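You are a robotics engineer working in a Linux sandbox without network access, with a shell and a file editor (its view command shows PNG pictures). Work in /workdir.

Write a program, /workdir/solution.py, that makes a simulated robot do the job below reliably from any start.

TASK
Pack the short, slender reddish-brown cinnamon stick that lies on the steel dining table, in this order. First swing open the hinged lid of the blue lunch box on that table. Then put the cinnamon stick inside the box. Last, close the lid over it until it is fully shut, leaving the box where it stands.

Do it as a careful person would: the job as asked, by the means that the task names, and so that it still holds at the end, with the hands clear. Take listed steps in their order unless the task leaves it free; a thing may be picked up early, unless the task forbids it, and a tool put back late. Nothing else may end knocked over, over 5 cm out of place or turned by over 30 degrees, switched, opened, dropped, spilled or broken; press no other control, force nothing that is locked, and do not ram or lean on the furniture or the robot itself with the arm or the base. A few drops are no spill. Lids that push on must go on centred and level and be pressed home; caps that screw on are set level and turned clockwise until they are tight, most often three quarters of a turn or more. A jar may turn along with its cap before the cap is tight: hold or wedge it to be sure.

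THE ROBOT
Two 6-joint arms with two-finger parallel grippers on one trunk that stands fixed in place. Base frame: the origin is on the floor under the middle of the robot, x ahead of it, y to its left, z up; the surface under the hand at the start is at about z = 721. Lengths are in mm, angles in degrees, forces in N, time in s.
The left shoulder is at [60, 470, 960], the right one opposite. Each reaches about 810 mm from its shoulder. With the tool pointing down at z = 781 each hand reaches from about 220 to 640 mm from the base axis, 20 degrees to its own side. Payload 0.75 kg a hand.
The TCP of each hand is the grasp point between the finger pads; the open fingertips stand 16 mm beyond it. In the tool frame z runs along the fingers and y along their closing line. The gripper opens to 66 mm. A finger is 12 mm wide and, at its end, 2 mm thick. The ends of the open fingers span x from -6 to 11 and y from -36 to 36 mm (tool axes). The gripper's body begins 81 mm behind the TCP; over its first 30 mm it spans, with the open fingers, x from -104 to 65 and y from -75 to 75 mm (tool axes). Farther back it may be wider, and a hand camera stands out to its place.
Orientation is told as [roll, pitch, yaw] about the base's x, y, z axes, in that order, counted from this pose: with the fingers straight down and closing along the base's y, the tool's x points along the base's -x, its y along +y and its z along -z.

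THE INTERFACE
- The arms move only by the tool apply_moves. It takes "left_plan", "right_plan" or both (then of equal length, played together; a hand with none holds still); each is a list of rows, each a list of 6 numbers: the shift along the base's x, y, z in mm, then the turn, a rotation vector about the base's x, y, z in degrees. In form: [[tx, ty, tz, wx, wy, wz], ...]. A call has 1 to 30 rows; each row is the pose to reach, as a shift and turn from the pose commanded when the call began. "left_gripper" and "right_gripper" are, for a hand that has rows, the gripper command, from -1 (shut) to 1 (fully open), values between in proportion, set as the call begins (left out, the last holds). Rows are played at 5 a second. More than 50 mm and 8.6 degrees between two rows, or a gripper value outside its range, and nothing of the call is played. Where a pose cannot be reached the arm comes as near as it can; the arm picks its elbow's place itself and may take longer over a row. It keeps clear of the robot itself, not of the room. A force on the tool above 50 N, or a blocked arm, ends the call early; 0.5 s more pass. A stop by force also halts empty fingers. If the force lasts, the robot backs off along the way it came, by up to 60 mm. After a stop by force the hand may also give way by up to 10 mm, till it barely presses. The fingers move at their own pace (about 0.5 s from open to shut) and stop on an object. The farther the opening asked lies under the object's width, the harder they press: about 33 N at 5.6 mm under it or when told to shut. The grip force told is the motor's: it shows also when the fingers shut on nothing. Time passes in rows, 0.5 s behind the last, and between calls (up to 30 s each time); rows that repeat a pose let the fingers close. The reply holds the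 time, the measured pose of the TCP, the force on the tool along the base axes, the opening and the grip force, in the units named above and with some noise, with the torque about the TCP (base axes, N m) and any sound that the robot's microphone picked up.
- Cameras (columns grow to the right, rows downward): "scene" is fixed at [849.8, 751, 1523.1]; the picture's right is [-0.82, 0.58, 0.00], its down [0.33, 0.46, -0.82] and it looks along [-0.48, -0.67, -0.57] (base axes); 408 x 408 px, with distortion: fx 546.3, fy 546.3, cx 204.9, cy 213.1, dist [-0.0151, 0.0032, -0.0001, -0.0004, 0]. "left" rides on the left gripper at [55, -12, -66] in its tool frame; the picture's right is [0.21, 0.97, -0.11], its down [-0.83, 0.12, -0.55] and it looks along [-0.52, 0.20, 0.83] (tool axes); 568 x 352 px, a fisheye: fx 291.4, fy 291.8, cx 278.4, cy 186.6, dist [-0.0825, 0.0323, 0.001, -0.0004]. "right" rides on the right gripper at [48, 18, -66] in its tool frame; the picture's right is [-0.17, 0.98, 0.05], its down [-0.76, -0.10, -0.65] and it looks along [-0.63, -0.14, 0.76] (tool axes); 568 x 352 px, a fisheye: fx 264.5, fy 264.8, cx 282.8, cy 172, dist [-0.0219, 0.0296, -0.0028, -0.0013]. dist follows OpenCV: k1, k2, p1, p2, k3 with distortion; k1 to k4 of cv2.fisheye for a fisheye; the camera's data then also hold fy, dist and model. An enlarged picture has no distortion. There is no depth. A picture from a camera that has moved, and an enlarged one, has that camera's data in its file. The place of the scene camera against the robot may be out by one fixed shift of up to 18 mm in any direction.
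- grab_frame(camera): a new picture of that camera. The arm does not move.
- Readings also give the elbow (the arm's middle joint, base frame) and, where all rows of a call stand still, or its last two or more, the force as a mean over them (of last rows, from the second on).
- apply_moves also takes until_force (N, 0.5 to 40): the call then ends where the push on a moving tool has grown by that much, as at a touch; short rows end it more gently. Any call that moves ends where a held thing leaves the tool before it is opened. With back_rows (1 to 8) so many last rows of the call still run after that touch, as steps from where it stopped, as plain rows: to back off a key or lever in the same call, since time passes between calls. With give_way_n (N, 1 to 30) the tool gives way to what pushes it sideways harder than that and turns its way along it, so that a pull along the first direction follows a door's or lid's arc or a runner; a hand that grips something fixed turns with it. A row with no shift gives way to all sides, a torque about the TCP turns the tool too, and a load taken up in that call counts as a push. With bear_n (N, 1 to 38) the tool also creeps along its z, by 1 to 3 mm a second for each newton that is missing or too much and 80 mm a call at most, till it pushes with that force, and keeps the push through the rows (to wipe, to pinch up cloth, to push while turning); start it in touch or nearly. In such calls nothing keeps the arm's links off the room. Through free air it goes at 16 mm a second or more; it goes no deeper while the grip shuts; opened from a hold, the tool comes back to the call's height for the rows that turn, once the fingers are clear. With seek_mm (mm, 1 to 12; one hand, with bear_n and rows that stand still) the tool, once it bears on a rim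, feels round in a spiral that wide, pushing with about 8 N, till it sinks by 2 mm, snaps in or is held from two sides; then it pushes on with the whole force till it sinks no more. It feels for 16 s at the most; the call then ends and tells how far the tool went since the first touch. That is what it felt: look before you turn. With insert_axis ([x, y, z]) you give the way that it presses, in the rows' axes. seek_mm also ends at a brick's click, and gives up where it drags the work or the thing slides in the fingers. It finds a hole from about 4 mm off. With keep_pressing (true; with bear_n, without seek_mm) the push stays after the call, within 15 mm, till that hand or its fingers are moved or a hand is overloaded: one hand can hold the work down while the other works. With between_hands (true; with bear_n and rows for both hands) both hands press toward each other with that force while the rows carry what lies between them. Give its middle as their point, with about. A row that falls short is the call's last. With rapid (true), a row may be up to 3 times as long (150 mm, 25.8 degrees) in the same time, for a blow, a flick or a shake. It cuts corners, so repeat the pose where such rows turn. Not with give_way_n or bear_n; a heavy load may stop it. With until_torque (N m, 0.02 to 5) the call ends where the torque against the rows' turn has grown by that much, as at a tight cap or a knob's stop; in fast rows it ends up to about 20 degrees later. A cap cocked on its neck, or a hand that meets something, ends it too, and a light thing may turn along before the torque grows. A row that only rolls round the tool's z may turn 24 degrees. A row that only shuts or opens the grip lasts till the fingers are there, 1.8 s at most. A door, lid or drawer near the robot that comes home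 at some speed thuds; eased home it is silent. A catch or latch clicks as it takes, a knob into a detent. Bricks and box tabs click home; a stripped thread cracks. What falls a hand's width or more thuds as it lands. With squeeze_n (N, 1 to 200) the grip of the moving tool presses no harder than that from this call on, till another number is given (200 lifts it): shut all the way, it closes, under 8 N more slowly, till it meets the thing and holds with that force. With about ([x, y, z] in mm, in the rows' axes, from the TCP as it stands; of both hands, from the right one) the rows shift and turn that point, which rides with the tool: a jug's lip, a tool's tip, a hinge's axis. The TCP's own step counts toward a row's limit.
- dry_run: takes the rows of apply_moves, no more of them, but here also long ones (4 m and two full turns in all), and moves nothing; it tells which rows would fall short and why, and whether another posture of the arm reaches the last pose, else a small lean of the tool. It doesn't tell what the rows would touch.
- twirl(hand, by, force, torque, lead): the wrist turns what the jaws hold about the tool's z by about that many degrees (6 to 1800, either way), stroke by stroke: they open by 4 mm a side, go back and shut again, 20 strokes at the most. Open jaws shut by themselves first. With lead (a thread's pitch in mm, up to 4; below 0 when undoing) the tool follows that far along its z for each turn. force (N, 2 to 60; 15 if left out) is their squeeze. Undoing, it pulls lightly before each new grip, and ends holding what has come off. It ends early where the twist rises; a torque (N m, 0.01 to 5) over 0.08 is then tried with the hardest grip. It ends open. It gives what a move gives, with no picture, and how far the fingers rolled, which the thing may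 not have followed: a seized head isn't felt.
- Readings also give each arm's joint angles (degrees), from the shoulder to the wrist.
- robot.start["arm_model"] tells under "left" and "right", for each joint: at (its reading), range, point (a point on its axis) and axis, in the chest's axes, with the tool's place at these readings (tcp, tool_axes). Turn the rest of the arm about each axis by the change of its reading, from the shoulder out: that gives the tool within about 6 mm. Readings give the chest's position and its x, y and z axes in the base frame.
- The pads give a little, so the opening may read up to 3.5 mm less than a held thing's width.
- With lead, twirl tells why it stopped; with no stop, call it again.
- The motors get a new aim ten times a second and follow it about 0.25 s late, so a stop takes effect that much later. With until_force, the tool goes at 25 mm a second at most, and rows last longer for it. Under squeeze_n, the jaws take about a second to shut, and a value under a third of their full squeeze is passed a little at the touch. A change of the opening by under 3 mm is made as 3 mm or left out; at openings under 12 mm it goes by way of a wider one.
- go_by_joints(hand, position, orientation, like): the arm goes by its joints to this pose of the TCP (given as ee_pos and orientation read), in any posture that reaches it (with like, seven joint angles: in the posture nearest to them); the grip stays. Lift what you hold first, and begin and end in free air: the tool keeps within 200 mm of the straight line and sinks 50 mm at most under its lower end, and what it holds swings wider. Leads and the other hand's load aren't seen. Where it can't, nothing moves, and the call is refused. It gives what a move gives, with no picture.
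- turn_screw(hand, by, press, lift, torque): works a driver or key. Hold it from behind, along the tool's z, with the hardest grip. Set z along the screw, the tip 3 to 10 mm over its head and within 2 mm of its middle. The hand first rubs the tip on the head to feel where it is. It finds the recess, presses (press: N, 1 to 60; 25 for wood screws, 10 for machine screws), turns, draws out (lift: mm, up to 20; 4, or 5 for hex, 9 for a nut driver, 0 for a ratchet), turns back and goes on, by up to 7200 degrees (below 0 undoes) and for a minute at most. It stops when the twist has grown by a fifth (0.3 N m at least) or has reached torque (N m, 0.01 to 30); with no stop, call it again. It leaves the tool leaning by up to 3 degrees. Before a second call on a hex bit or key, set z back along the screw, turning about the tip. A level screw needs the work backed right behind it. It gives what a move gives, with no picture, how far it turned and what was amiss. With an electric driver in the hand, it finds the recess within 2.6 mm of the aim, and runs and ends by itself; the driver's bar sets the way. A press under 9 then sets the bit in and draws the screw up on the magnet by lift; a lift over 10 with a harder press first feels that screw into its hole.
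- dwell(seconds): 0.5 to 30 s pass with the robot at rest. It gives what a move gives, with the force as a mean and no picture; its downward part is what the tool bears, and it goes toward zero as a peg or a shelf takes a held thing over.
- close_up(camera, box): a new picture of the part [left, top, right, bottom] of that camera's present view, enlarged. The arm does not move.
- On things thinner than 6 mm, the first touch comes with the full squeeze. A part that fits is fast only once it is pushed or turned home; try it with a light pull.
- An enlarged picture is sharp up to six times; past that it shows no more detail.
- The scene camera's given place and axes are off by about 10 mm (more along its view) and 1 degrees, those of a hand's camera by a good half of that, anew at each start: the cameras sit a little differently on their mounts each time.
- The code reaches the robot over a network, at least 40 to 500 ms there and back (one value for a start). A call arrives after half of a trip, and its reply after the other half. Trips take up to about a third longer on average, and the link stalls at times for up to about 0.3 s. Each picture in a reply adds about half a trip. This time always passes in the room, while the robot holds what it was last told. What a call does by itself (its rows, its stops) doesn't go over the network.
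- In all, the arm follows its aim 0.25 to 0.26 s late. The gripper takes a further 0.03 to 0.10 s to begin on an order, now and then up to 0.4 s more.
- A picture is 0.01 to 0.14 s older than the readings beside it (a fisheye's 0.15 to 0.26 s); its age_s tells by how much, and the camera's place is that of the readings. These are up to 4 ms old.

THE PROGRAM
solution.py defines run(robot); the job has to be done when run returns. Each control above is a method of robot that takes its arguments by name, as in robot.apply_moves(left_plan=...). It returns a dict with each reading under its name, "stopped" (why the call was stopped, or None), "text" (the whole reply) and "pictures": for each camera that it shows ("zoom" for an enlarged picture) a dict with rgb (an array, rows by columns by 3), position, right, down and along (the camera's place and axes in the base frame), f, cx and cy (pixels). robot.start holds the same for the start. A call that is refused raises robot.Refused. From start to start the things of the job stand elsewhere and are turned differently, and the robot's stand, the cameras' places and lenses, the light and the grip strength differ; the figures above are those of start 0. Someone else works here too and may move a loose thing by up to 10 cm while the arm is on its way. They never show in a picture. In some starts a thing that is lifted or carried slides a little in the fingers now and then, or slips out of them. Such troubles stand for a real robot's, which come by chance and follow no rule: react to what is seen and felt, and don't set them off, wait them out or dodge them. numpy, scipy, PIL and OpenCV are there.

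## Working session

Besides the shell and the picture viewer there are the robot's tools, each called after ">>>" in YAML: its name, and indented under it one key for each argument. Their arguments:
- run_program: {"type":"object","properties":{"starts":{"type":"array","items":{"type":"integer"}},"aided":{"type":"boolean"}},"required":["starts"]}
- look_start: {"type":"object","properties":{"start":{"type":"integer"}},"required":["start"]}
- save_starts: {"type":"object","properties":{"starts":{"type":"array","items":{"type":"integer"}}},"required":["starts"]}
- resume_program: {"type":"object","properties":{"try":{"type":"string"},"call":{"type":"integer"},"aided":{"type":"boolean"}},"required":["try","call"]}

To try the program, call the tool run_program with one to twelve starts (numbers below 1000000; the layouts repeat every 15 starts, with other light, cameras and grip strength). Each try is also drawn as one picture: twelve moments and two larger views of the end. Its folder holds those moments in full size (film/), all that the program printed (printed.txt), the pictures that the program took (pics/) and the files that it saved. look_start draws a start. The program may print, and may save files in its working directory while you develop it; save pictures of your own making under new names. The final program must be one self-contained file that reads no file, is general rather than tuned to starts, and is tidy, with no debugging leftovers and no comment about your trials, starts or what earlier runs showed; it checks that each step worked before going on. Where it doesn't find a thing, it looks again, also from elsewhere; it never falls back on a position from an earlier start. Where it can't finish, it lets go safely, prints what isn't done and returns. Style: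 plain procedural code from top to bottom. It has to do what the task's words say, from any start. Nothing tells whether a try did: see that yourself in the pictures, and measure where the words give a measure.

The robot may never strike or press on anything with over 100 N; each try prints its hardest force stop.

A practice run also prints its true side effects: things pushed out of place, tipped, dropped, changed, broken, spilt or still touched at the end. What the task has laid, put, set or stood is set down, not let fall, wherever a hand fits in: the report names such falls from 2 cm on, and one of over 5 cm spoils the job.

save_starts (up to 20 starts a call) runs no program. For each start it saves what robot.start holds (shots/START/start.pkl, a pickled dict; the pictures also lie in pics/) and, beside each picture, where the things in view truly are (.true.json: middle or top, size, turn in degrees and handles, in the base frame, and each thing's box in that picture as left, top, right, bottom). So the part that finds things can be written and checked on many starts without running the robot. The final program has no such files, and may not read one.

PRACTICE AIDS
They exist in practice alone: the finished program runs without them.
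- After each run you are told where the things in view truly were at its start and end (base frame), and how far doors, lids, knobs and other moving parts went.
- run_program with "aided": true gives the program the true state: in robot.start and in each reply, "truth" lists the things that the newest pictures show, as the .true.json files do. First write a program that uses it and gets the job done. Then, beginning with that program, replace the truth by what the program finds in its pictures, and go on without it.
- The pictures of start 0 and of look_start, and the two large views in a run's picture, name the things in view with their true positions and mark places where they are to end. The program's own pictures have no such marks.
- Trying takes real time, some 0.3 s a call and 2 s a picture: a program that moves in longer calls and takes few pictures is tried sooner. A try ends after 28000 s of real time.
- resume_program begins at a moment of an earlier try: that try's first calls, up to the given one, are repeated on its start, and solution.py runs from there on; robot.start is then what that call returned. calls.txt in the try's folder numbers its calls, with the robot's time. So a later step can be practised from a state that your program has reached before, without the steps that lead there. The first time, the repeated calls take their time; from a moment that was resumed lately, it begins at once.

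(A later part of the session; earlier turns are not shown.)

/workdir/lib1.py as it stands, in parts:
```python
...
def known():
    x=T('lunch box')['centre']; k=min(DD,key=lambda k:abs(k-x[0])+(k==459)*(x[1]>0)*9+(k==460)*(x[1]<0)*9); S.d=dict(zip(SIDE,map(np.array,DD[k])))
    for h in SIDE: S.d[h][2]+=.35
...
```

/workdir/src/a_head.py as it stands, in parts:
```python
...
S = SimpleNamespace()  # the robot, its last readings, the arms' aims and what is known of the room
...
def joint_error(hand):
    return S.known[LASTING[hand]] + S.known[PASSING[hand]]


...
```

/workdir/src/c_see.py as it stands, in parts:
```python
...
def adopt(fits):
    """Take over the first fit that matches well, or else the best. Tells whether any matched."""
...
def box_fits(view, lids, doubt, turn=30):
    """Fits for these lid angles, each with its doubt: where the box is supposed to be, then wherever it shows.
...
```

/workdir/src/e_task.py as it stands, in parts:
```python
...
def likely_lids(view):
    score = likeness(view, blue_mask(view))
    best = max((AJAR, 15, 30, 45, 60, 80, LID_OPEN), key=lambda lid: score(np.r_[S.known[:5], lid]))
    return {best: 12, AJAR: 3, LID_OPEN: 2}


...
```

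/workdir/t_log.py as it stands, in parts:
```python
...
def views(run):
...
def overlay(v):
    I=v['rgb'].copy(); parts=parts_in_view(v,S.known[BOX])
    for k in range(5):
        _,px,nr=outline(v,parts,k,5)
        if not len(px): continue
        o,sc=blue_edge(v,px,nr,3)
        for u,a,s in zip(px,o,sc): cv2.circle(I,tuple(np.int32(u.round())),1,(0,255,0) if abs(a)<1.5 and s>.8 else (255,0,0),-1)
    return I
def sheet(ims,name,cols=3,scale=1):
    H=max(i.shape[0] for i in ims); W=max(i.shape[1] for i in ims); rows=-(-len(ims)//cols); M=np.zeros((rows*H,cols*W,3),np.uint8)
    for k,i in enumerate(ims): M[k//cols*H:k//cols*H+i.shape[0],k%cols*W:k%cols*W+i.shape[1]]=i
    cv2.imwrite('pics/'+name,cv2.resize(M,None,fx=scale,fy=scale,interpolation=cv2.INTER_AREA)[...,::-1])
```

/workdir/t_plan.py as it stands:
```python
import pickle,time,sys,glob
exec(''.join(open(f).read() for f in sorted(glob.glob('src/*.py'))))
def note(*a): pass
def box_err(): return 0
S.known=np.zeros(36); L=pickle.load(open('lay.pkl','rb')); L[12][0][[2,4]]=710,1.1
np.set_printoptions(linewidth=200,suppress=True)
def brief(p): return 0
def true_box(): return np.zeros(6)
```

```bash
cd /workdir && sed -n 1,330p src/e_task.py
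```

```text
# ---------------------------------------------------------------- looking round

def gaze(hand, target, azimuth, dip=50, distance=240):
    """A view of a point from a hand's camera, as nearly along the given direction as the arm allows."""
    park(OTHER[hand])
    now, beside, choices = joints(hand), balls_now(OTHER[hand]), []
    for turn, steeper, roll, farther in product(range(-180, 180, 20), (-15, 0, 15), range(0, 360, 45), (0, 80, 200)):
        sight = pointing(azimuth + turn, dip + steeper, roll)
        axes = sight @ rot(Y, 24)
        q = inverse(hand, target - sight @ Z * (distance + farther) - axes @ [52, 0, -66], axes)
        if q is not None and leeway(hand, q) > 5:
            choices.append((abs(turn) + abs(steeper) + farther / 2 + np.abs(q - now).sum() / 20, q))
    for _, q in sorted(choices, key=lambda choice: choice[0]):
        if clearance(hand, q, 66, S.known[BOX], beside) > 35:
            travel(hand, q, 66)
            return take_view(hand)
    raise Setback("the %s hand finds no place to look from" % hand)


def from_shoulder(hand, point):
    return heading(point - shoulder(hand))


def nearer_hand(point):
    return "left" if point[1] > 0 else "right"


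def survey(_):
    """Find the box and which way it faces, and learn how the cameras and arms truly stand."""
    stand_clear()
    scene = take_view("scene")
    if adopt([spot_box(scene, 0, .3, range(0, 180, 10))]):
        adopt(box_fits(zoom_view(scene, from_box([0, 0, 35], S.known), 170), {0: .3}, 0))
    note('scene', box_err()) #D
    middle, views = from_box([0, 0, 35], S.known), []
    for hand in SIDE:
        own = [take_view(hand)]
        across = (S.known[3] - from_shoulder(hand, middle)) % 180 - 90
        for turn, dip in ((across, 35), (across - 80 * np.sign(across), 45), (across / 2, 75)):
            own.append(gaze(hand, middle, from_shoulder(hand, middle) + turn, dip))
        S.seat[hand] = seat_camera(own)
        note('seat', hand, S.seat[hand]) #D
        views += own[1:]
    known, spread = S.known.copy(), S.spread
    votes = [front_evidence(view) for view in views if adopt(box_fits(view, {0: .3}, 0, 90))]
    note('votes', np.array(votes)) #D
    facing = unit(S.known[:2]) @ rot(Z, S.known[3])[:2, 1]
    known[BOX] = S.known[BOX]
    known[3] += 180 * (sum(votes) + 2 * facing < 0)
    S.known, S.spread = known, spread
    matched = [view["camera"] for view in views if adopt([fit_box(view, S.known[BOX], 0, .3, 40)])]
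    note('fit', matched, box_err(), joint_error('left'), joint_error('right')) #D
    if min(map(matched.count, SIDE)) < 2:
        raise Setback("the lunch box was not seen plainly")
    S.home = S.known[BOX]
    find_stick(views)
    return True


def find_stick(views):
    """Place the stick where two views from different sides show one; look round until they do."""
    stand_clear()
    views, sightings, S.stick = [take_view("scene")] + views, [], None
    places = [np.array([x, y * side, S.known[2]]) for x, y in ((320, 80), (320, 200), (480, 100), (480, 260))
              for side in (1, -1)] * 2
    for _ in range(24):
        if not views and places:
            place = places.pop(0)
            views = [gaze(nearer_hand(place), place, S.dice.uniform(-60, 60), 65, 320)]
        if not views:
            break
        view = views.pop(0)
        for ends in sticks_in(view):
            sight = unit(ends.mean(0) - camera_pose(view)[0])
            for other, other_sight in sightings:
                parallel = abs(unit(ends[1] - ends[0]) @ unit(other[1] - other[0])) > .95
                if parallel and np.linalg.norm((ends - other).mean(0)) < 40 and sight @ other_sight < .95:
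                    S.stick = ends
                    note('stick', stick_err()) #D
                    return
            sightings.append((ends, sight))
            places.insert(0, ends.mean(0))
    raise Setback("the cinnamon stick was not found")


def refit_box(view, lids):
    """Bring the estimate up to date from a new view. A box that others have moved belongs where it stands now."""
    before = S.known[BOX]
    seen = adopt(box_fits(view, lids, 8 if S.touched else 1))
    note('check', view['camera'], seen, S.match, box_err(), view['camera'] in SIDE and joint_error(view['camera'])) #D
    if box_shift(before, S.known) > 20 and not S.touched:
        S.home += S.known[BOX] - before
    S.touched &= not seen
    return seen


def likely_lids(view):
    score = likeness(view, blue_mask(view))
    best = max((AJAR, 15, 30, 45, 60, 80, LID_OPEN), key=lambda lid: score(np.r_[S.known[:5], lid]))
    return {best: 12, AJAR: 3, LID_OPEN: 2}


def look_at_lid():
    """Look at the box from its front. Tells by how much its lid is open: 0 if it is latched."""
    first = nearer_hand(from_box([0, -200, 0], S.known))
    for hand, turn, dip, distance in ((first, 0, 35, 260), (first, 35, 45, 340), (OTHER[first], -35, 45, 340)):
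        view = gaze(hand, from_box([0, 0, 45 + S.known[5] / 3], S.known), S.known[3] + 90 + turn, dip, distance)
        if refit_box(view, likely_lids(view)):
            note('LID', S.known[5], true_box()[5]) #D
            S.known[5] *= S.known[5] > AJAR
            return S.known[5]
    raise Setback("the lunch box is out of sight")


def approach(hand, start):
    """Go to the posture that a piece of work starts from, and make sure that the box is still in its place."""
    travel(hand, start, 66)
    before = S.known[BOX]
    if not refit_box(take_view(hand), {before[5]: .3 + before[5] / 60}):
        raise Setback("the %s hand does not see the box" % hand)
    if box_shift(before, S.known) > 20:
        raise Setback("the box has been moved")
    return S.known[BOX]


# ---------------------------------------------------------------- pressing on the lid

def touching(box, spot, axes):
    """The pose that sets the fingertips on a spot of the box; the spot and the axes are in its frame."""
    axes = rot(Z, box[3]) @ axes
    return from_box(spot, box) - axes @ TIP, axes


def plan_touch(boxes, spot):
    """The best way to keep shut fingertips on a spot of the lid, wherever of these places the box is."""
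    plans = []
    for hand, azimuth, dip, roll in product(SIDE, range(0, 360, 20), (85, 70, 55, 40), (0, 180)):
        axes = pointing(azimuth, dip, roll)
        poses = [touching(box, spot, axes) for box in boxes]
        way = workable(hand, [raised(poses[0], 40, 40), *poses, raised(poses[-1], 40)], 0, boxes[0], None, 10)
        if way:
            plans.append(SimpleNamespace(cost=max(0, 20 - way[1]) - dip / 2 + S.dice.uniform(0, 5),
                                         hand=hand, axes=axes, start=way[0][0]))
    return cheapest(plans, "the lid's top")


def cheapest(plans, goal):
    if not plans:
        raise Setback("no arm reaches " + goal)
    plan = min(plans, key=lambda plan: plan.cost) #D
    note('PLAN', goal, len(plans), brief(plan)) #D
    return min(plans, key=lambda plan: plan.cost)


def slide_box(goal):
    """Slide the shut box with fingertips resting on its lid. Drawn beside its middle, it also turns."""
    move = goal - S.known[BOX]
    shift = np.r_[move[:2], 0] @ rot(Z, goal[3])
    aside = np.cross(shift, Z) * 160 * move[3] / (shift @ shift)
    spot = aside / max(1, *np.abs(aside[:2] / [60, 32])) + Z * 68.5
    plan = plan_touch([S.known[BOX], goal], spot)
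    park(OTHER[plan.hand])
    box = approach(plan.hand, plan.start)
    start, end = (touching(place, spot, plan.axes) for place in (box, box + move * [1, 1, 0, 1, 0, 0]))
    glide(plan.hand, *raised(start, 30), opening=0)
    settle(plan.hand, *raised(start, 10))
    path = reach(plan.hand, [start] * 4 + line(start, end, 4) + [end])
    bear_down(plan.hand, path, [6] * len(path))
    short = (end[0] - pose(plan.hand)[0]) * [1, 1, 0]
    bear_down(plan.hand, reach(plan.hand, [(end[0] + short, end[1])] * 6), [6, 6, 6, 6, 3, 0])
    S.known[[0, 1, 3]] += move[[0, 1, 3]]
    glide(plan.hand, *raised(end, 40))


def press_shut():
    """Press on the lid over its catch, harder and harder, until that clicks."""
    plan = plan_touch([S.known[BOX]], [0, -46, 68.5])
    park(OTHER[plan.hand])
    place = touching(approach(plan.hand, plan.start), [0, -46, 68.5], plan.axes)
    glide(plan.hand, *raised(place, 30), opening=0)
    settle(plan.hand, *raised(place, 12))
    still, force = reach(plan.hand, [place]), 0
    while force < 36 and "click" not in S.last["text"]:
        bear_down(plan.hand, still * 2, [force + 2, force + 4])
        force += 4
    note('PRESS', force) #D
    bear_down(plan.hand, still * 5, np.linspace(force, 0, 5))
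    glide(plan.hand, *raised(place, 40))


# ---------------------------------------------------------------- the catch

CLAW, CLAW_OPENING = np.array([-1.25, 0, 16]), 32


def prising(box, end, dip, twist, push):
    """The pose that sets the fingertips' upper corners either side of one end of the lip."""
    inward = rot(Z, box[3]) @ Y
    axes = rot(inward, -end * twist) @ pointing(heading(inward), dip)
    return from_box([end * 33, -66.8, 41.5], box) + inward * push - axes @ CLAW, axes


@lru_cache(None)
def lid_contact(along, skew, dip, roll):
    """Where the tips of shut fingers are when they meet the lid from behind, and the normal there (box frame)."""
    shape = (np.r_[finger(1, 2), finger(-1, 2)] - TIP) @ pointing(skew - 90, dip, roll).T + [along, 0, 51]
    around, up = np.radians(np.mgrid[-70:71:5, 0:80:4].reshape(2, -1))
    normals = np.array([np.sin(around) * np.cos(up), np.cos(around) * np.cos(up), np.sin(up)])
    depths = ((LID @ normals).max(0) - (shape @ normals).min(0)) / normals[1]
    return [along, depths.min(), 51], normals[:, depths.argmin()]


def backing(box, along, skew, dip, roll, gap=0.0):
    spot, normal = lid_contact(along, skew, dip, roll)
    return touching(box, spot + normal * gap, pointing(skew - 90, dip, roll))


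def catch_plans(box):
    """Ways for the two arms to take the box between them."""
    plans = []
    for front, end in product(SIDE, (1, -1)):
        for dip in (45, 50, 40, 55):
            poses = [prising(box, end, dip, *stage) for stage in ((28, -20), (28, 3), (8, 3), (-15, 3))]
            ahead = workable(front, [raised(poses[0], 25, 35), *poses], CLAW_OPENING, box, None, -4)
            if ahead:
                break
        for behind in product((end * 33, end * 42), range(-100, 101, 20), (28, 42), range(0, 360, 90)) if ahead else ():
            spot, normal = lid_contact(*behind)
            askew = np.degrees(np.arccos(np.array([Y, normal]) @ unit(spot - np.array([end * 33, -66, 42])))).sum()
            way = askew < 50 and workable(OTHER[front], [raised(backing(box, *behind, 12), 35, 25), backing(box, *behind)], 0, box, None, 8)
            if way:
                cost = askew + abs(behind[1]) / 10 + abs(dip - 46) + max(0, 8 - ahead[1]) + max(0, 8 - way[1])
                plans.append(SimpleNamespace(cost=cost, front=front, rear=OTHER[front], end=end, dip=dip, behind=behind,
                                             front_start=ahead[0][0], rear_start=way[0][0]))
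    return plans


def release_catch(plan, squeeze):
    front, rear, claw = plan.front, plan.rear, (plan.end, plan.dip)
    park(front)
    approach(rear, plan.rear_start)
    box = approach(front, plan.front_start)
    place = backing(box, *plan.behind)
    glide(rear, *raised(backing(box, *plan.behind, 12), 30), opening=0)
    settle(rear, *backing(box, *plan.behind, 6))
    glide(rear, *place, 3)
    glide(front, *prising(box, *claw, 28, -20), opening=CLAW_OPENING)
    settle(front, *prising(box, *claw, 28, -9))
    glide(front, *prising(box, *claw, 28, 3), 3)
    level = unit((place[0] + place[1] @ TIP - from_box([plan.end * 33, -66, 42], box)) * [1, 1, 0])
    held, = reach(rear, [place])

    def bear(twists, forces):
        path = reach(front, [prising(box, *claw, twist, 3) for twist in twists])
        play({front: path, rear: [held] * len(path)},
             {front: [strain(front, q, (level - .1 * Z) * force, CLAW) for q, force in zip(path, forces)],
              rear: [strain(rear, held, (-level - .3 * Z) * force) for force in forces]})

    bear([28] * 4, np.linspace(2, 10, 4))
    bear(np.linspace(27, 18, 8), np.linspace(10, squeeze, 8))
    for twist in range(15, -16, -3):
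        bear([twist + 1.5, twist], [squeeze] * 2)
    bear([twist] * 6, np.linspace(squeeze, 0, 6))
    glide(front, *prising(box, *claw, twist, -20))
    glide(front, *raised(pose(front), 40))
    glide(rear, *raised(backing(box, *plan.behind, 12), 35, 25))


# ---------------------------------------------------------------- swinging the lid

# A swing's stages are the lid's angle and how deep its rim lies in the fork. Spots on the rim are x, y and the
# heading that points inward. Tilts are those of the fingers against the lid, the best first; the gap follows them.
RIM_SPOTS = [(0, -66, 90), (-50, -66, 90), (50, -66, 90), (-92.5, -58.5, 45), (92.5, -58.5, 135),
             (-100, -25, 0), (100, -25, 180)]
PROPPING = SimpleNamespace(stages=[(1, -20), (1, 3), (7, 5), (15, 7), (25, 9), (25, -20)], spots=RIM_SPOTS[:1],
                           shut_tilts=(20, 30, 40, 50), wide_tilts=(-60,), gaps=(66, 66, 66))
RAISING = SimpleNamespace(stages=[(17, -20), (17, 25), (35, 25), (55, 25), (80, 25), (101, 25), (101, -20)],
                          spots=RIM_SPOTS[3:], shut_tilts=(20, 30, 40, 50), wide_tilts=(0, 12, -12, -24, -35), gaps=(32, 44, 66))
LOWERING = SimpleNamespace(stages=[(105, -20), (105, 25), (80, 25), (55, 25), (30, 25), (14, 18), (7, 5), (5, -20)],
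                           spots=RIM_SPOTS, shut_tilts=(20, 30, 40), wide_tilts=(0, 12, -12, -24, -35), gaps=(32, 44, 66))


def slant_at(fork, lid):
    return np.add(fork.shut, np.subtract(fork.wide, fork.shut) * max(lid - 5, 0) / 100)


def fork_gap(fork, lid):
    return np.interp(slant_at(fork, lid)[1], (-35, 0, 40), fork.gaps)


def forking(box, fork, lid, depth):
    """The pose that has the lid's rim on the lower finger, so far from its tip, and the other finger above the lid."""
    (x, y, inward), (skew, tilt) = fork.spot, slant_at(fork, lid)
    depth += (depth > 20) * max(0, -fork.wide[1]) / 4
    axes = rot(Z, box[3]) @ rot(X, -lid) @ pointing(inward, tilt, -90 * fork.lower) @ rot(Y, skew)
    return from_box(swung([x, y, 41], lid), box) - axes @ [3.4, fork.lower * fork_gap(fork, lid) / 2, 16 - depth], axes


def swing_plans(box, swing):
    """Ways for a fork to go along with the lid. It may turn on the rim between shut and wide open."""
    lids = np.array([lid for lid, _ in swing.stages[:1] + swing.stages + swing.stages[-1:]])
    plans = []
    for hand, spot, lower, bend in product(SIDE, swing.spots, (1, -1), (1, -1)):
        def best_forks(slants, part):
            forks = []
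            for shut, wide in slants:
                fork = SimpleNamespace(hand=hand, spot=spot, lower=lower, shut=shut, wide=wide, gaps=swing.gaps)
                poses = [forking(box, fork, *stage) for stage in swing.stages]
                path = solve(hand, compress([raised(poses[0], 10, 40), *poses, raised(poses[-1], 10, 40)], part), bend)
                if path and all(clearance(hand, q, 66, np.r_[box[:5], lid], None, True) > 5 for q, lid in zip(path, lids[part])):
                    askew = np.abs([shut[0] / 2, wide[0] / 2, shut[1] - swing.shut_tilts[0], wide[1] - swing.wide_tilts[0]])
                    fork.path, fork.cost = path, askew.sum() / 2 + tightness(hand, path) + S.dice.uniform(0, 3)
                    forks.append(fork)
            return sorted(forks, key=lambda fork: fork.cost)[:4]

        shuts, wides = (list(product((0, -20, 20, -40, 40), tilts)) for tilts in (swing.shut_tilts, swing.wide_tilts))
        shuts = [fork.shut for fork in best_forks(product(shuts, wides[:1]), lids == lids.min())]
        wides = [fork.wide for fork in best_forks(product(shuts[:1], wides), lids == lids.max())]
        plans += best_forks(product(shuts, wides), lids > 0)
    return plans


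def raising_plans(box):
    """Ways for one hand to prop the lid up by its lip while the other sets its fork on the rim."""
    plans = []
    for prop, fork in product(swing_plans(box, PROPPING), swing_plans(box, RAISING)):
        if prop.hand != fork.hand and all(gap_between(arm_balls(prop.hand, p, 66), arm_balls(fork.hand, q, 66)) > 5
                                          for p, q in product(prop.path, fork.path[:4])):
            plans.append(SimpleNamespace(cost=prop.cost + fork.cost, prop=prop, fork=fork))
    return plans
```

```bash
cd /workdir && sed -n 331,601p src/e_task.py; cat dev.py; cat sh.sh
```

```text
def swing_lid(box, fork, stages):
    for first, second in zip(stages, stages[1:]):
        steps = np.linspace(first, second, int(np.abs(np.subtract(first, second)).max() / 2.5) + 3)[1:]
        opening = 66 if first[0] == second[0] else fork_gap(fork, second[0])
        follow(fork.hand, reach(fork.hand, [forking(box, fork, *step) for step in steps]), opening)
        S.known[5] = second[0]
    if stages[-1][1] < 0:
        glide(fork.hand, *raised(pose(fork.hand), 10, 40))


def raise_lid(plan):
    prop, fork = plan.prop, plan.fork
    park(prop.hand)
    approach(fork.hand, fork.path[0])
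    propped = approach(prop.hand, prop.path[0])
    settle(prop.hand, *forking(propped, prop, *PROPPING.stages[0]))
    swing_lid(propped, prop, PROPPING.stages[:-1])
    if not refit_box(take_view(fork.hand), {22: 8, AJAR: 3}) or S.known[5] < 14:
        swing_lid(propped, prop, PROPPING.stages[-2::-1])
        raise Setback("the lid did not come up")
    box = S.known[BOX]
    stages = [(box[5] - 5, depth) for _, depth in RAISING.stages[:2]] + RAISING.stages[2:]
    settle(fork.hand, *forking(box, fork, *stages[0]))
    swing_lid(box, fork, stages[:3])
    swing_lid(propped, prop, PROPPING.stages[-2:])
    park(prop.hand)
    swing_lid(box, fork, stages[2:])


def lower_lid(fork):
    park(OTHER[fork.hand])
    box = approach(fork.hand, fork.path[0])
    settle(fork.hand, *forking(box, fork, *LOWERING.stages[0]))
    swing_lid(box, fork, LOWERING.stages)


def roomier_place(box):
    """The nearest other place for the box at which the hands get at its lid, even after a slide that falls short."""
    for distance, azimuth, turn in product(range(25, 130, 10), range(0, 360, 20), (0, -.18, .18)):
        move = np.r_[rot(Z, azimuth) @ X, turn, 0, 0]
        place = box + move * distance
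        if (box_gap(S.stick, place).min() > 30 and catch_plans(place - 9 * move) and catch_plans(place)
                and raising_plans(place) and swing_plans(place, LOWERING)):
            return place
    raise Setback("the arms cannot get at both sides of the box")


def open_lid(attempt):
    lid = look_at_lid()
    box = S.known[BOX]
    if lid > 90:
        return True
    plans = swing_plans(box, LOWERING) and raising_plans(box) if lid else catch_plans(box)
    if not plans:
        slide_box(roomier_place(box))
    elif lid:
        raise_lid(cheapest(plans, "the lid's rim"))
    else:
        release_catch(cheapest(plans, "the catch"), min(12 + 3 * attempt, 21))
    return False


def close_lid(_):
    lid = look_at_lid()
    if lid > 60:
        lower_lid(cheapest(swing_plans(S.known[BOX], LOWERING), "the lid's rim"))
    elif lid:
        press_shut()
    return not lid


def straighten_box(attempt):
    if attempt:
        look_at_lid()
    off = S.known[BOX] - S.home
    if np.linalg.norm(off[:2]) < 12 and abs(off[3]) < 12:
        return True
    slide_box(S.home)
    return False


# ---------------------------------------------------------------- the stick

FLOOR_SPOTS = corners((0, -25, 25, -50, 50), (0, -12), [4])
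PINCH = np.array([3.4, 0, 10])  # where the stick's axis lies between the fingers
SQUEEZE = 5


def pinching(point, azimuth, lean, sway):
    """The pose that holds a stick lying along an azimuth. The hand leans along the stick and sways round it."""
    axes = rot(rot(Z, azimuth) @ X, sway) @ pointing(azimuth, 90 - lean)
    return point - axes @ PINCH, axes


def sighting(place, distance):
    """A pose drawn back along its camera's line of sight."""
    return place[0] + place[1] @ [.55, 0, -1] * distance, place[1]


def holding(hand):
    return 5 < S.last[hand + "_opening"] < 20


def laying(box, spot, turn, lean, sway):
    return pinching(from_box(spot, box), box[3] + turn, lean, sway)


def plan_laying(hand, box, lean, spots, start):
    """The best way to lay down, on one of these spots, a stick that was taken with this lean; or None."""
    ways = []
    for spot, turn, slope, sway in product(spots, range(0, 360, 30), (0, -12, 12, -24, 24), (0, -12, 12, -25, 25)):
        lay = spot + Z * (STICK_RADIUS + abs(slope) / 2.5), turn, lean + slope, sway
        place = laying(box, *lay)
        path = solve(hand, [raised(place, 60), place], 1, 2)
        if path:
            cost = np.linalg.norm(spot - spots[0]) / 10 + abs(slope) / 2 + abs(sway) / 3 + np.abs(path[0] - start).max() / 30
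            ways.append((cost + tightness(hand, path), lay, path))
    return next((way[:2] for way in sorted(ways, key=lambda way: way[0])
                 if all(clearance(hand, q, 28, box, None, True) > 12 for q in np.linspace(*way[2], 4))), None)


def packing_plans(box, stick, spots):
    """For each hand that can do it, the best way to take the stick up and lay it on one of these spots."""
    plans = []
    for hand in SIDE:
        takes = {}
        for flip, lean, sway in product((0, 180), range(-40, 41, 10), (0, -12, 12, -24, 24, -35, 35)):
            place = pinching(stick.mean(0), heading(stick[1] - stick[0]) + flip, lean, sway)
            path = solve(hand, [sighting(place, 90), place, raised(place, 65)], 1, 2)
            if path and all(clearance(hand, q, 50, box, None, True) > 6 for q in path):
                cost = abs(lean) / 2 + abs(sway) + tightness(hand, path) + S.dice.uniform(0, 3)
                takes.setdefault(lean, []).append((cost, (flip, lean, sway), path[0]))
        for cost, take, start in sorted(map(min, takes.values())):
            way = plan_laying(hand, box, take[1], spots, start)
            if way:
                plans.append(SimpleNamespace(cost=cost + way[0], hand=hand, take=take, start=start, lay=way[1]))
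                break
    return plans


def handover_spots(box):
    """Spots on the table clear of the box (in its frame) that both arms reach best."""
    spots = corners(range(280, 521, 30), range(-60, 61, 20), [box[2]])
    spots = spots[np.minimum(box_gap(spots + Z * 30, box), box_gap(spots + Z * 150, box) - 30) > 55]
    spots = sorted(spots, key=lambda spot: max(np.linalg.norm(spot - shoulder(hand)) for hand in SIDE))
    return [(spot - box[:3]) @ rot(Z, box[3]) / box[4] for spot in spots[:4]]


def take_stick(plan):
    hand, (flip, lean, sway) = plan.hand, plan.take
    travel(hand, plan.start, 66)
    for distance in (45, 28):
        planned = S.stick
        S.stick = min(sticks_in(take_view(hand)), key=lambda ends: np.linalg.norm((ends - planned).mean(0)), default=None)
        if S.stick is None:
            raise Setback("the stick is not where it was")
        S.stick = S.stick[::1 if (S.stick[1] - S.stick[0]) @ (planned[1] - planned[0]) > 0 else -1]
        note('stick', stick_err()) #D
        if np.linalg.norm(S.stick - planned, axis=1).max() > 22:
            raise Setback("the stick lies elsewhere now")
        place = pinching(S.stick.mean(0), heading(S.stick[1] - S.stick[0]) + flip, lean, sway)
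        glide(hand, *sighting(place, distance))
    grip(hand, 36, 200)
    settle(hand, *raised(place, 18))
    touch_down(hand)
    for force in (3, 0, -3):
        ease_off(hand, force)
        grip(hand, 0, SQUEEZE)
        if S.last[hand + "_opening"] < 16:
            break
        grip(hand, 36, 200)
    glide(hand, *raised(pose(hand), 20), 4)
    if not holding(hand):
        raise Setback("the fingers missed the stick")


def carry(hand, place):
    """Take the stick to a pose at that pose's height, round the box where its lid is in the way."""
    box, goal = S.known[BOX], inverse(hand, *place)
    glide(hand, *raised(pose(hand), place[0][2] - pose(hand)[0][2]))
    halfway = forward(hand, (joints(hand) + goal) / 2)
    for point in [halfway[0], *from_box(corners((-150, 150), (-10, -70, -130), [0]), box)]:
        station = solve(hand, [(np.r_[point[:2], place[0][2]], halfway[1])], 1)
        path = station and stepped(hand, [joints(hand), *station, goal], 14)
        if path and all(clearance(hand, q, 12, box) > 6 for q in path):
            return follow(hand, path)
    return travel(hand, goal)


def set_down(hand):
    touch_down(hand)
    ease_off(hand, 0)
    grip(hand, 28, SQUEEZE)
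    glide(hand, *raised(pose(hand), 60))
    grip(hand, 66, 200)


def lay_stick(plan):
    hand, place = plan.hand, laying(S.known, *plan.lay)
    carry(hand, raised(place, 60))
    settle(hand, *raised(place, 18))
    set_down(hand)


def pack_stick(_):
    if S.stick is None:
        middle = from_box([0, 0, 10], S.known)
        view = gaze(nearer_hand(middle), middle, S.known[3] + 90, 75)
        if refit_box(view, {LID_OPEN: 2}) and stick_in_box(view):
            return True
        find_stick([])
    box = S.known[BOX]
    plan = cheapest(packing_plans(box, S.stick, FLOOR_SPOTS) or packing_plans(box, S.stick, handover_spots(box)), "the stick")
    park(OTHER[plan.hand])
    take_stick(plan)
    S.stick = None
    lay_stick(plan)
    return False


# ---------------------------------------------------------------- the job

def let_go():
    """Set down what a hand holds, and draw both hands back from the work."""
    for hand in SIDE:
        with suppress(Setback, S.robot.Refused):
            if holding(hand):
                S.stick = None
                set_down(hand)
        with suppress(Setback, S.robot.Refused):
            if clearance(hand, joints(hand), S.last[hand + "_opening"], S.known[BOX]) < 20:
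                glide(hand, *raised(pose(hand), 0, 45), 5)
            if not holding(hand):
                grip(hand, None, 200)


def carry_out(step, attempts):
    """Repeat a step, which looks and then acts, until it sees that its work is done."""
    for attempt in range(attempts):
        try:
            if step(attempt):
                return True
        except (Setback, S.robot.Refused) as trouble:
            print("Setback:", trouble)
            note('SETBACK', step.__name__, trouble) #D
            let_go()
    return False


def begin(robot):
    S.robot, S.last, S.stick, S.dice = robot, robot.start, None, np.random.default_rng(0)
    S.known = np.zeros(36)
    S.known[BOX] = 450, 0, 721, 0, 1.05, 0
    S.spread = np.diag(np.square(BOX_SPREAD + SCENE_SPREAD + LASTING_SPREAD * 2 + PASSING_SPREAD * 2))
    S.seat, S.aim, S.lead, S.sent, S.touched = {}, {}, {}, {}, False
    for hand in SIDE:
        come_to_rest(hand, np.zeros(6))


def run(robot):
    begin(robot)
    steps = [("find the box and the stick", survey, 3), ("open the lid", open_lid, 14),
             ("lay the stick in the box", pack_stick, 10), ("shut the lid", close_lid, 8),
             ("leave the box in its place", straighten_box, 5)]
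    while steps and carry_out(*steps[0][1:]):
        print("Done:", steps.pop(0)[0])
    for name, _, _ in steps:
        print("Not done:", name)
    carry_out(stand_clear, 3)


# ================================================================ development harness
import pickle, traceback, time, sys
np.set_printoptions(suppress=True, linewidth=220)
LOG = []; TRUE = {}
def note(*a):
    with open('log.txt', 'a') as f: print(*[np.round(x, 1) if isinstance(x, np.ndarray) else round(float(x), 2) if isinstance(x, float) else x for x in a], file=f)
def brief(p): return {k: brief(v) if isinstance(v, SimpleNamespace) else np.round(v).tolist() if isinstance(v, (np.ndarray, float)) else v for k, v in vars(p).items() if k not in ('axes', 'path', 'gaps')}
def true_box():
    l, b = TRUE.get('lunch box lid'), TRUE.get('lunch box')
    if not l or not b: return np.zeros(6)
    return np.r_[b['centre'][:2], TRUE.setdefault('z', b['foot_top_z'][0]), b['yaw'], TRUE.setdefault('s', b['size'][0] / 200), l['now']]
def box_err():
    e = S.known[:6] - true_box(); e[3] = (e[3] + 180) % 360 - 180; e[4] *= 100; return e
def stick_err():
    t = TRUE.get('cinnamon quill')
    return S.stick.mean(0) - (t['centre'] if t else 0)
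class Spy:
    def __init__(self, robot): self.r = robot; self.start = robot.start; self.Refused = robot.Refused; self.n = 0; self.see('start', {}, robot.start)
    def see(self, name, kw, r):
        LOG.append((name, kw, r, S.known.copy() if hasattr(S, 'known') else None, {k: pickle.dumps(v) for k, v in vars(S).items() if k not in ('robot', 'last')}))
        for t in r.get('truth', []):
            if 'tilt' in t or 'pivot' in t: TRUE[t['name']] = t
    def __getattr__(self, name):
        def call(**kw):
            r = getattr(self.r, name)(**kw); self.n += 1; self.see(name, kw, r)
            who = [f.name for f in traceback.extract_stack()[:-1] if f.name not in ('play', 'follow', 'run', 'job', '<module>', '<listcomp>')][-2:]
            if 'left_ee_pos' in r:
                keep = S.last; S.last = r; out = []
                for h in SIDE:
                    if h + '_plan' in kw or kw.get('hand') == h:
                        out += [h[0], np.int32(pose(h)[0].round()), 'e', pose(h)[0] - forward(h, S.aim[h] + joint_error(h))[0], 'q', np.int32(read_joints(h).round()), 'd5', (read_joints(h) - S.aim[h])[5], 'F', np.int32(r[h + '_force']), r[h + '_opening'], r[h + '_finger_force'] if r[h + '_finger_force'] > 1 else '']
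                S.last = keep
                extra = [x[:200] for x in r['text'].split('\n') if any(w in x.lower() for w in ('sound', 'heard', 'click', 'short', 'reach', 'thud'))]
                note('#%d' % self.n, '/'.join(who), *out, r['stopped'] or '', 'T', true_box()[[0, 1, 3, 5]], TRUE.get('lunch box', {}).get('tilt', ''), TRUE.get('cinnamon quill', {}).get('centre', '') if 'stick' in str(traceback.extract_stack()) else '', *extra)
            return r
        return call
job = globals().get('experiment') or run
def run(robot):
    t = time.process_time()
    try: job(Spy(robot))
    except Exception: note(traceback.format_exc()); print(traceback.format_exc()[-400:])
    finally: note('cpu', time.process_time() - t); pickle.dump(LOG, open('log.pkl', 'wb'))
#!/bin/bash
# compact log
sed -E 's/ +/ /g; s/\[ /[/g; s/ \]/]/g; s/\.0\b//g; s/\. / /g; s/\.\]/]/g' runs/$1/log.txt | grep -E "${2:-.}" | grep -vE "${3:-zzzz}"
```

```bash
cd /workdir && ls runs | tail -30 | tr '\n' ' '; echo; for r in runs/045_* runs/046_*; do echo $r; grep -B1 -h '^LID' $r/log.txt | grep -v '^--' | paste - - | sed -E 's/ +/ /g' | awk '{printf "%s:%s/%s ", $4, $(NF-1), $NF}'; echo; done; cat t_rf.py; cat t_log.py
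```

```text
041_start13 041_start15 041_start4 042_start0 042_start8 043_start1 043_start11 043_start2 043_start3 043_start4 043_start6 043_start7 044_start1 044_start10 044_start12 044_start5 045_start10 045_start14 045_start4 045_start5 045_start6 045_start9 046_start103 046_start106 046_start109 046_start111 046_start112 046_start115 046_start117 046_start119 
runs/045_start10
1.0:0.01/-0.0 0.99:2.65/2.6 0.85:23.06/21.3 0.76:102.92/105.0 0.81:106.92/105.0 0.59:2.9/2.6 1.0:0.12/-0.0 1.0:0.22/-0.0 
runs/045_start14
0.99:0.66/-0.0 0.98:0.03/-0.0 0.98:0.14/-0.0 0.98:3.09/2.6 0.9:22.93/22.2 0.9:108.08/105.0 0.9:108.02/105.0 0.99:2.98/2.6 0.99:0.43/-0.0 0.57:2.02/-0.0 0.59:0.61/-0.0 
runs/045_start4
0.99:-0.07/-0.0 0.98:-0.2/-0.0 1.0:0.01/-0.0 1.0:0.03/-0.0 0.86:2.21/2.5 0.91:25.72/24.7 0.82:104.62/105.0 0.84:104.33/105.0 0.98:2.27/2.5 0.96:0.32/-0.0 0.93:-0.31/-0.0 0.97:0.0/-0.0 0.98:0.51/-0.0 0.99:-0.14/-0.0 0.99:0.7/-0.0 
runs/045_start5
0.98:-0.41/-0.0 0.99:2.23/2.6 0.7:23.27/23.5 0.85:106.36/105.0 0.83:106.42/105.0 1.0:2.21/2.6 0.99:-0.25/-0.0 
runs/045_start6
0.97:0.3/-0.0 0.93:0.16/-0.0 0.99:0.28/-0.0 1.0:0.37/-0.0 0.66:3.31/2.6 0.88:20.49/21.1 0.84:104.3/105.0 0.82:104.43/105.0 0.85:3.42/2.6 0.78:1.11/-0.0 0.95:3.25/-0.0 
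runs/045_start9
0.98:0.25/-0.0 0.94:-0.1/-0.0 0.95:0.06/-0.0 0.97:2.85/2.6 0.91:25.4/24.9 0.79:104.72/105.0 0.8:104.37/105.0 0.94:2.27/2.6 0.94:-0.17/-0.0 0.99:-0.25/-0.0 
runs/046_start103
0.99:0.37/-0.0 0.98:2.31/2.6 0.82:104.83/105.0 0.84:105.57/105.0 0.98:2.87/2.6 0.99:0.63/-0.0 0.95:1.23/-0.0 
runs/046_start106
0.99:0.02/-0.0 0.96:-0.14/-0.0 0.9:-0.08/-0.0 0.92:-0.32/-0.0 0.93:-0.15/-0.0 0.98:-0.24/-0.0 0.94:-0.02/-0.0 0.99:-0.18/-0.0 0.9:-0.23/-0.0 1.0:-0.01/-0.0 0.93:-0.08/-0.0 0.99:-0.36/-0.0 0.9:-0.1/-0.0 0.91:-0.04/-0.0 
runs/046_start109
0.97:-0.16/-0.0 1.0:0.37/-0.0 0.99:3.06/2.6 0.84:106.3/105.0 0.8:107.29/105.0 0.81:75.0/73.4 0.94:0.26/-0.0 0.99:-0.1/-0.0 
runs/046_start111
0.96:0.09/-0.0 0.99:-0.04/-0.0 0.96:2.59/2.5 0.8:105.27/105.0 0.83:105.41/105.0 0.83:2.77/2.5 0.99:0.16/-0.0 0.98:-0.17/-0.0 0.94:-0.15/-0.0 0.96:-0.14/-0.0 0.98:0.21/-0.0 
runs/046_start112
0.98:-0.23/-0.0 0.97:-0.21/-0.0 0.99:2.45/2.5 0.79:104.46/105.0 0.77:104.11/105.0 0.69:-2.47/2.5 0.95:2.24/2.5 0.97:0.41/-0.0 
runs/046_start115
1.0:0.08/-0.0 0.99:0.14/-0.0 0.99:2.82/2.6 0.77:105.65/105.0 0.84:106.72/105.0 0.98:2.64/2.6 1.0:0.29/-0.0 0.99:0.17/-0.0 
runs/046_start117
0.99:-0.13/-0.0 0.99:-0.42/-0.0 0.99:2.44/2.5 0.8:106.61/105.0 0.81:105.21/105.0 0.98:2.48/2.5 0.99:0.18/-0.0 1.0:0.16/-0.0 
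runs/046_start119
0.98:0.45/-0.0 0.96:0.07/-0.0 0.96:3.01/2.6 0.88:107.27/105.0 0.87:106.85/105.0 0.97:2.75/2.6 0.99:0.24/-0.0 0.98:0.55/-0.0 
from t_log import *
rng=np.random.default_rng(0); ims=[]; R=[]; t0=time.time()
for run in sorted(glob.glob('runs/'+sys.argv[1]+'*')):
    for k,v,T in views(run[5:]):
        if v['camera'] not in SIDE or not hasattr(S,'home') or k<30 or 'lunch box' not in T: continue
        lid=T['lunch box lid']['now']; K,P=S.known.copy(),S.spread.copy()
        f=fit_box(v,np.r_[K[:5],lid],8,1,25)
        if not f or f.match<.75: continue
        ref=f.known[:6]; a=rng.uniform(0,360); S.known[:6]=ref+np.r_[rot(Z,a)@X*rng.uniform(20,70),rng.uniform(-20,20),0,0]
        ok=adopt(box_fits(v,{AJAR:3,LID_OPEN:2} if lid<5 else {LID_OPEN:2,AJAR:3} if lid>100 else {22:8,AJAR:3},8))
        e=box_shift(ref,S.known); R.append((f.match,S.match,e,S.known[5]-lid))
        if e>8 or not ok: print(run[5:],k,lid,'ref %.2f got %.2f err %.0f lid %.1f'%R[-1]); ims.append(overlay(v))
    if hasattr(S,'home'): del S.home
R=np.array(R); print(len(R),'views',(time.time()-t0)/len(R)); print(np.percentile(R[:,0],[1,5,25,50]))
if ims: sheet(ims[:12],sys.argv[2],4,.75)
from t_plan import *
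def load(run):
    L=pickle.load(open(f'runs/{run}/log.pkl','rb'))
    return [(n,kw,r,SimpleNamespace(**{k:pickle.loads(v) for k,v in st.items()})) for n,kw,r,_,st in L]
if __name__=='__main__':
  for run,ks in (('038_start11',(41,42,43)),('038_start0',(35,36))):
    L=load(run)
    for k in ks:
        n,kw,r,st=L[k]; S.last=r
        for h in SIDE: print(k,h,(st.sent[h]-read_joints(h)).round(1),np.linalg.norm(forward(h,st.sent[h])[0]-read_pose(h)[0]).round(),np.linalg.norm(turn_between(forward(h,st.sent[h])[1],read_pose(h)[1])).round(1))
    print(r['stopped'])
def views(run):
    Lg=load(run); lid=0; T={}
    for k,(n,kw,r,st) in enumerate(Lg):
        if 'left_ee_pos' in r: last=r
        for t in r.get('truth',[]):
            if 'tilt' in t or 'pivot' in t: T[t['name']]=t
        if n in ('grab_frame','close_up'):
            for a,b in vars(st).items(): setattr(S,a,b)
            S.last=last
            yield k,make_view(kw['camera'],list(r['pictures'].values())[0]),T
def overlay(v):
    I=v['rgb'].copy(); parts=parts_in_view(v,S.known[BOX])
    for k in range(5):
        _,px,nr=outline(v,parts,k,5)
        if not len(px): continue
        o,sc=blue_edge(v,px,nr,3)
        for u,a,s in zip(px,o,sc): cv2.circle(I,tuple(np.int32(u.round())),1,(0,255,0) if abs(a)<1.5 and s>.8 else (255,0,0),-1)
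    return I
def sheet(ims,name,cols=3,scale=1):
    H=max(i.shape[0] for i in ims); W=max(i.shape[1] for i in ims); rows=-(-len(ims)//cols); M=np.zeros((rows*H,cols*W,3),np.uint8)
    for k,i in enumerate(ims): M[k//cols*H:k//cols*H+i.shape[0],k%cols*W:k%cols*W+i.shape[1]]=i
    cv2.imwrite('pics/'+name,cv2.resize(M,None,fx=scale,fy=scale,interpolation=cv2.INTER_AREA)[...,::-1])
```

```bash
cd /workdir && cat t_plan.py t_n2.py t_h.py t_map.py t_sl.py; ls
```

```text
import pickle,time,sys,glob
exec(''.join(open(f).read() for f in sorted(glob.glob('src/*.py'))))
def note(*a): pass
def box_err(): return 0
S.known=np.zeros(36); L=pickle.load(open('lay.pkl','rb')); L[12][0][[2,4]]=710,1.1
np.set_printoptions(linewidth=200,suppress=True)
def brief(p): return 0
def true_box(): return np.zeros(6)
from t_plan import *
S.dice=np.random.default_rng(0)
for k in map(int,sys.argv[1:]):
    box0,stick=L[k]; box=np.r_[box0[:5],0.]; S.stick=np.array(stick); P=catch_plans(box); t=time.time()
    if P: print(k,'ok',len(P),round(min(p.cost for p in P))); continue
    p=roomier_place(box); P=catch_plans(p); print(k,(p-box)[[0,1,3]].round(),len(P),round(min(p.cost for p in P)),round(time.time()-t),'stick gap',box_gap(S.stick,p).min().round(),flush=True)
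from t_plan import *
S.dice=np.random.default_rng(0); rng=np.random.default_rng(1)
for k in map(int,sys.argv[1:]):
    box,stick=L[k]; box=np.r_[box[:5],105.]; out=[]; t=time.time()
    for j in range(8):
        while 1:
            m=np.mean(stick,0)+(j>0)*rot(Z,rng.uniform(0,360))@X*rng.uniform(40,100)
            if m[0]>235 and box_gap(m[None],box)[0]>40: break
        S.stick=m+(np.array(stick)-np.mean(stick,0))@rot(Z,(j>0)*rng.uniform(-30,30))
        P=packing_plans(box,S.stick,FLOOR_SPOTS); r=''
        if not P:
            P=packing_plans(box,S.stick,handover_spots(box)); r='H'
            if P:
                p=min(P,key=lambda p:p.cost); m2=from_box(p.lay[0],box); m2[2]=m[2]; S.stick=m2+np.outer([-28,28],rot(Z,box[3]+p.lay[1])@X); r+=str(m2[:2].round()); P=packing_plans(box,S.stick,FLOOR_SPOTS)
        out.append(r+(str(round(min(p.cost for p in P))) if P else 'FAIL%s'%m[:2].round()))
    print(k,*out,'t',round(time.time()-t),flush=True)
from t_plan import *
S.dice=np.random.default_rng(0); S.stick=None
def why(box):
    if catch_plans(box): return '#'
    for front,end,dip in product(SIDE,(1,-1),(45,50,40,55)):
        poses=[prising(box,end,dip,*st) for st in ((28,-20),(28,3),(8,3),(-15,3))]
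        if workable(front,[raised(poses[0],25,35),*poses],CLAW_OPENING,box,None,-4): return 'r'
    return '.'
yaws=list(map(int,sys.argv[1:]))
print('    '+' '.join('%-15d'%y for y in yaws))
for x in range(590,330,-30):
    print(x,' '.join(''.join(why(np.array([x,y,721,yaw,1.05,0.])) for y in range(210,-211,-30)) for yaw in yaws))
from t_log import *
import re
for run in sys.argv[1:]:
    print(run); last=None
    for l in open(f'runs/{run}/log.txt'):
        l=re.sub(r' +',' ',l.strip()).replace('[ ','[').replace('. ',' ').replace(' ]',']').replace('.]',']')
        m=re.search(r"T \[([^]]*)\]",l)
        if m: last=m.group(1)
        if l.startswith('PLAN'): print('  [',last,']',l[:l.index('{')],re.search(r"'cost': [-0-9.]+",l).group(0))
        elif l.startswith(('SETBACK','GOAL','PRESS')): print('  ',l[:120])
        elif 'slide_box/bear' in l: print('     ',re.sub(r'q \[[^]]*\] d5 [-0-9.]+ ','',l)[:130].replace('slide_box/bear_down',''))
    print('  [',last,']')
B.npy
G.npy
O.pkl
afit.py
bfit.py
build.sh
data.py
dev.py
e1.py
e10.py
e11.py
e12.py
e13.py
e14.py
e15.py
e16.py
e17.py
e18.py
e19.py
e2.py
e20.py
e21.py
e22.py
e23.py
e3.py
e4.py
e5.py
e6.py
e7.py
e8.py
e9.py
e_task_rearwall.py
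e_task_singlefork.py
fd.pkl
ffit.py
ffit2.py
ims.pkl
kfit.py
kin.py
lay.pkl
lay.py
lib0.py
lib1.py
lib2.py
mont.py
pics
runs
sh.sh
shots
solution.py
src
start0
stick.pkl
t1.py
t2.py
t_all.py
t_d.py
t_g.py
t_gr.py
t_h.py
t_lid.py
t_log.py
t_map.py
t_n.py
t_n2.py
t_o.py
t_o2.py
t_plan.py
t_plan2.py
t_pop.py
t_r.py
t_rf.py
t_s5.py
t_see.py
t_see2.py
t_sl.py
t_st.py
t_st2.py
t_st3.py
t_st4.py
t_v.py
vis.py
x1.py
x2.py
x3.py
x4.py
x5.py
x6.py
```

```bash
cd /workdir && cat t_v.py; grep -h -o 'heard.*' runs/04[56]*/log.txt | sort | uniq -c; grep -h 'heard' runs/04[56]*/log.txt | awk '{print $2,$NF}' | sort | uniq -c; for r in 045_start6 045_start10 045_start14 046_start103; do echo $r; grep -B2 '^LID' runs/$r/log.txt | grep -v '^--' | awk '/^#/{printf "%s ",$1} /^check/{printf "%s ",$4} /^LID/{printf "%s | ",$2}'; echo; done
```

```text
from t_log import *
ims=[]; ks=list(map(int,sys.argv[2:]))
for k,v,T in views(sys.argv[1]):
    print(k,end=' ')
    if k in ks: ims.append(overlay(v))
if ims: sheet(ims,'a.png',3 if len(ims)>4 else 2)
     13 heard: click
      1 lower_lid/swing_lid click
     11 press_shut/bear_down click
      1 slide_box/bear_down click
045_start6
#24 0.97 0.3 | #34 0.93 0.16 | #74 0.99 0.28 | #112 1.0 0.37 | #147 0.66 3.31 | #164 0.88 20.49 | #183 0.84 104.3 | #236 0.82 104.43 | #255 0.85 3.42 | #269 0.78 1.11 | #278 0.95 3.25 | 
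045_start10
#24 1.0 0.01 | #65 0.99 2.65 | #80 0.85 23.06 | #96 0.76 102.92 | #144 0.81 106.92 | #166 0.59 2.9 | #175 1.0 0.12 | #184 1.0 0.22 | 
045_start14
#23 0.99 0.66 | #38 0.98 0.03 | #49 0.98 0.14 | #80 0.98 3.09 | #94 0.9 22.93 | #111 0.9 108.08 | #167 0.9 108.02 | #182 0.99 2.98 | #193 0.99 0.43 | #205 0.57 2.02 | #216 0.59 0.61 | 
046_start103
#24 0.99 0.37 | #62 0.98 2.31 | #94 0.82 104.83 | #144 0.84 105.57 | #159 0.98 2.87 | #168 0.99 0.63 | #179 0.95 1.23 | 
```

```bash
cd /workdir && cat > t_v2.py <<'E'
from t_log import *
ims=[]
for a in sys.argv[1:]:
    run,ks=a.split(':'); ks=list(map(int,ks.split(',')))
    for k,v,T in views(run):
        if k in ks:
            before=S.known[:6].copy(); je=joint_error(v['camera'])
            adopt(box_fits(v,likely_lids(v),8)); b=T['lunch box']
            print(run,k,v['camera'],'match %.2f'%S.match,before.round(1),S.known[:6].round(1),'sd',np.sqrt(np.diag(S.spread)[:6]).round(2),'true',b['centre'][:2],b['yaw'],T['lunch box lid']['now'],(joint_error(v['camera'])-je).round(1))
            ims.append(overlay(v))
sheet(ims,'a.png',3 if len(ims)>4 else 2)
E
python3 t_v2.py 045_start6:148,279 045_start10:167 045_start14:206,217 046_start103:180
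```

```text
045_start6 148 left match 0.66 [431.1 107.7 717.1 256.2   1.    0. ] [435.1 108.4 717.2 253.2   1.    3.3] sd [2.74 3.82 2.1  1.1  0.   0.59] true [433.0, 111.0] -108.0 2.6 [ 0.1  0.  -0.  -0.3 -0.1 -0. ]
045_start6 279 left match 0.96 [435.1 106.  718.3 249.4   1.    0.8] [346.8 105.8 718.4 268.    1.    3.2] sd [2.52 3.32 1.61 0.85 0.   2.23] true [348.0, 110.0] -93.0 -0.0 [ 0.   0.2  0.2 -0.1 -0.1  0. ]
045_start10 167 right match 0.99 [ 573.9 -130.7  724.2  321.6    1.1    5. ] [ 537.8 -115.6  724.5  321.     1.1    2.6] sd [3.31 2.58 2.09 0.7  0.01 0.34] true [540.0, -113.0] -39.0 2.6 [ 0.1  0.1  0.1 -0.1  0.2 -0.3]
045_start14 206 left match 0.98 [ 305.3 -181.3  724.2  157.9    1.     0.6] [ 349.4 -173.7  724.2  156.6    1.    -0. ] sd [3.18 2.19 2.11 0.66 0.   0.52] true [353.0, -170.0] 157.0 -0.0 [-0.   0.1  0.1  0.   0.1  0.1]
045_start14 217 left match 0.96 [ 341.7 -169.9  724.8  155.9    1.    -0.3] [ 373.5 -182.9  724.8  156.3    1.    -0.1] sd [3.31 2.19 2.1  0.68 0.   0.59] true [377.0, -179.0] 157.0 -0.0 [ 0.  -0.   0.1  0.3  0.5 -0.1]
046_start103 180 right match 0.95 [ 499.3 -133.3  717.7  290.5    1.     0. ] [ 496.  -133.8  717.7  291.1    1.     1.2] sd [2.2  3.99 1.88 0.9  0.   0.93] true [492.0, -142.0] -69.0 -0.0 [-0.1  0.   0.1  0.1  0.1  0.2]
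```

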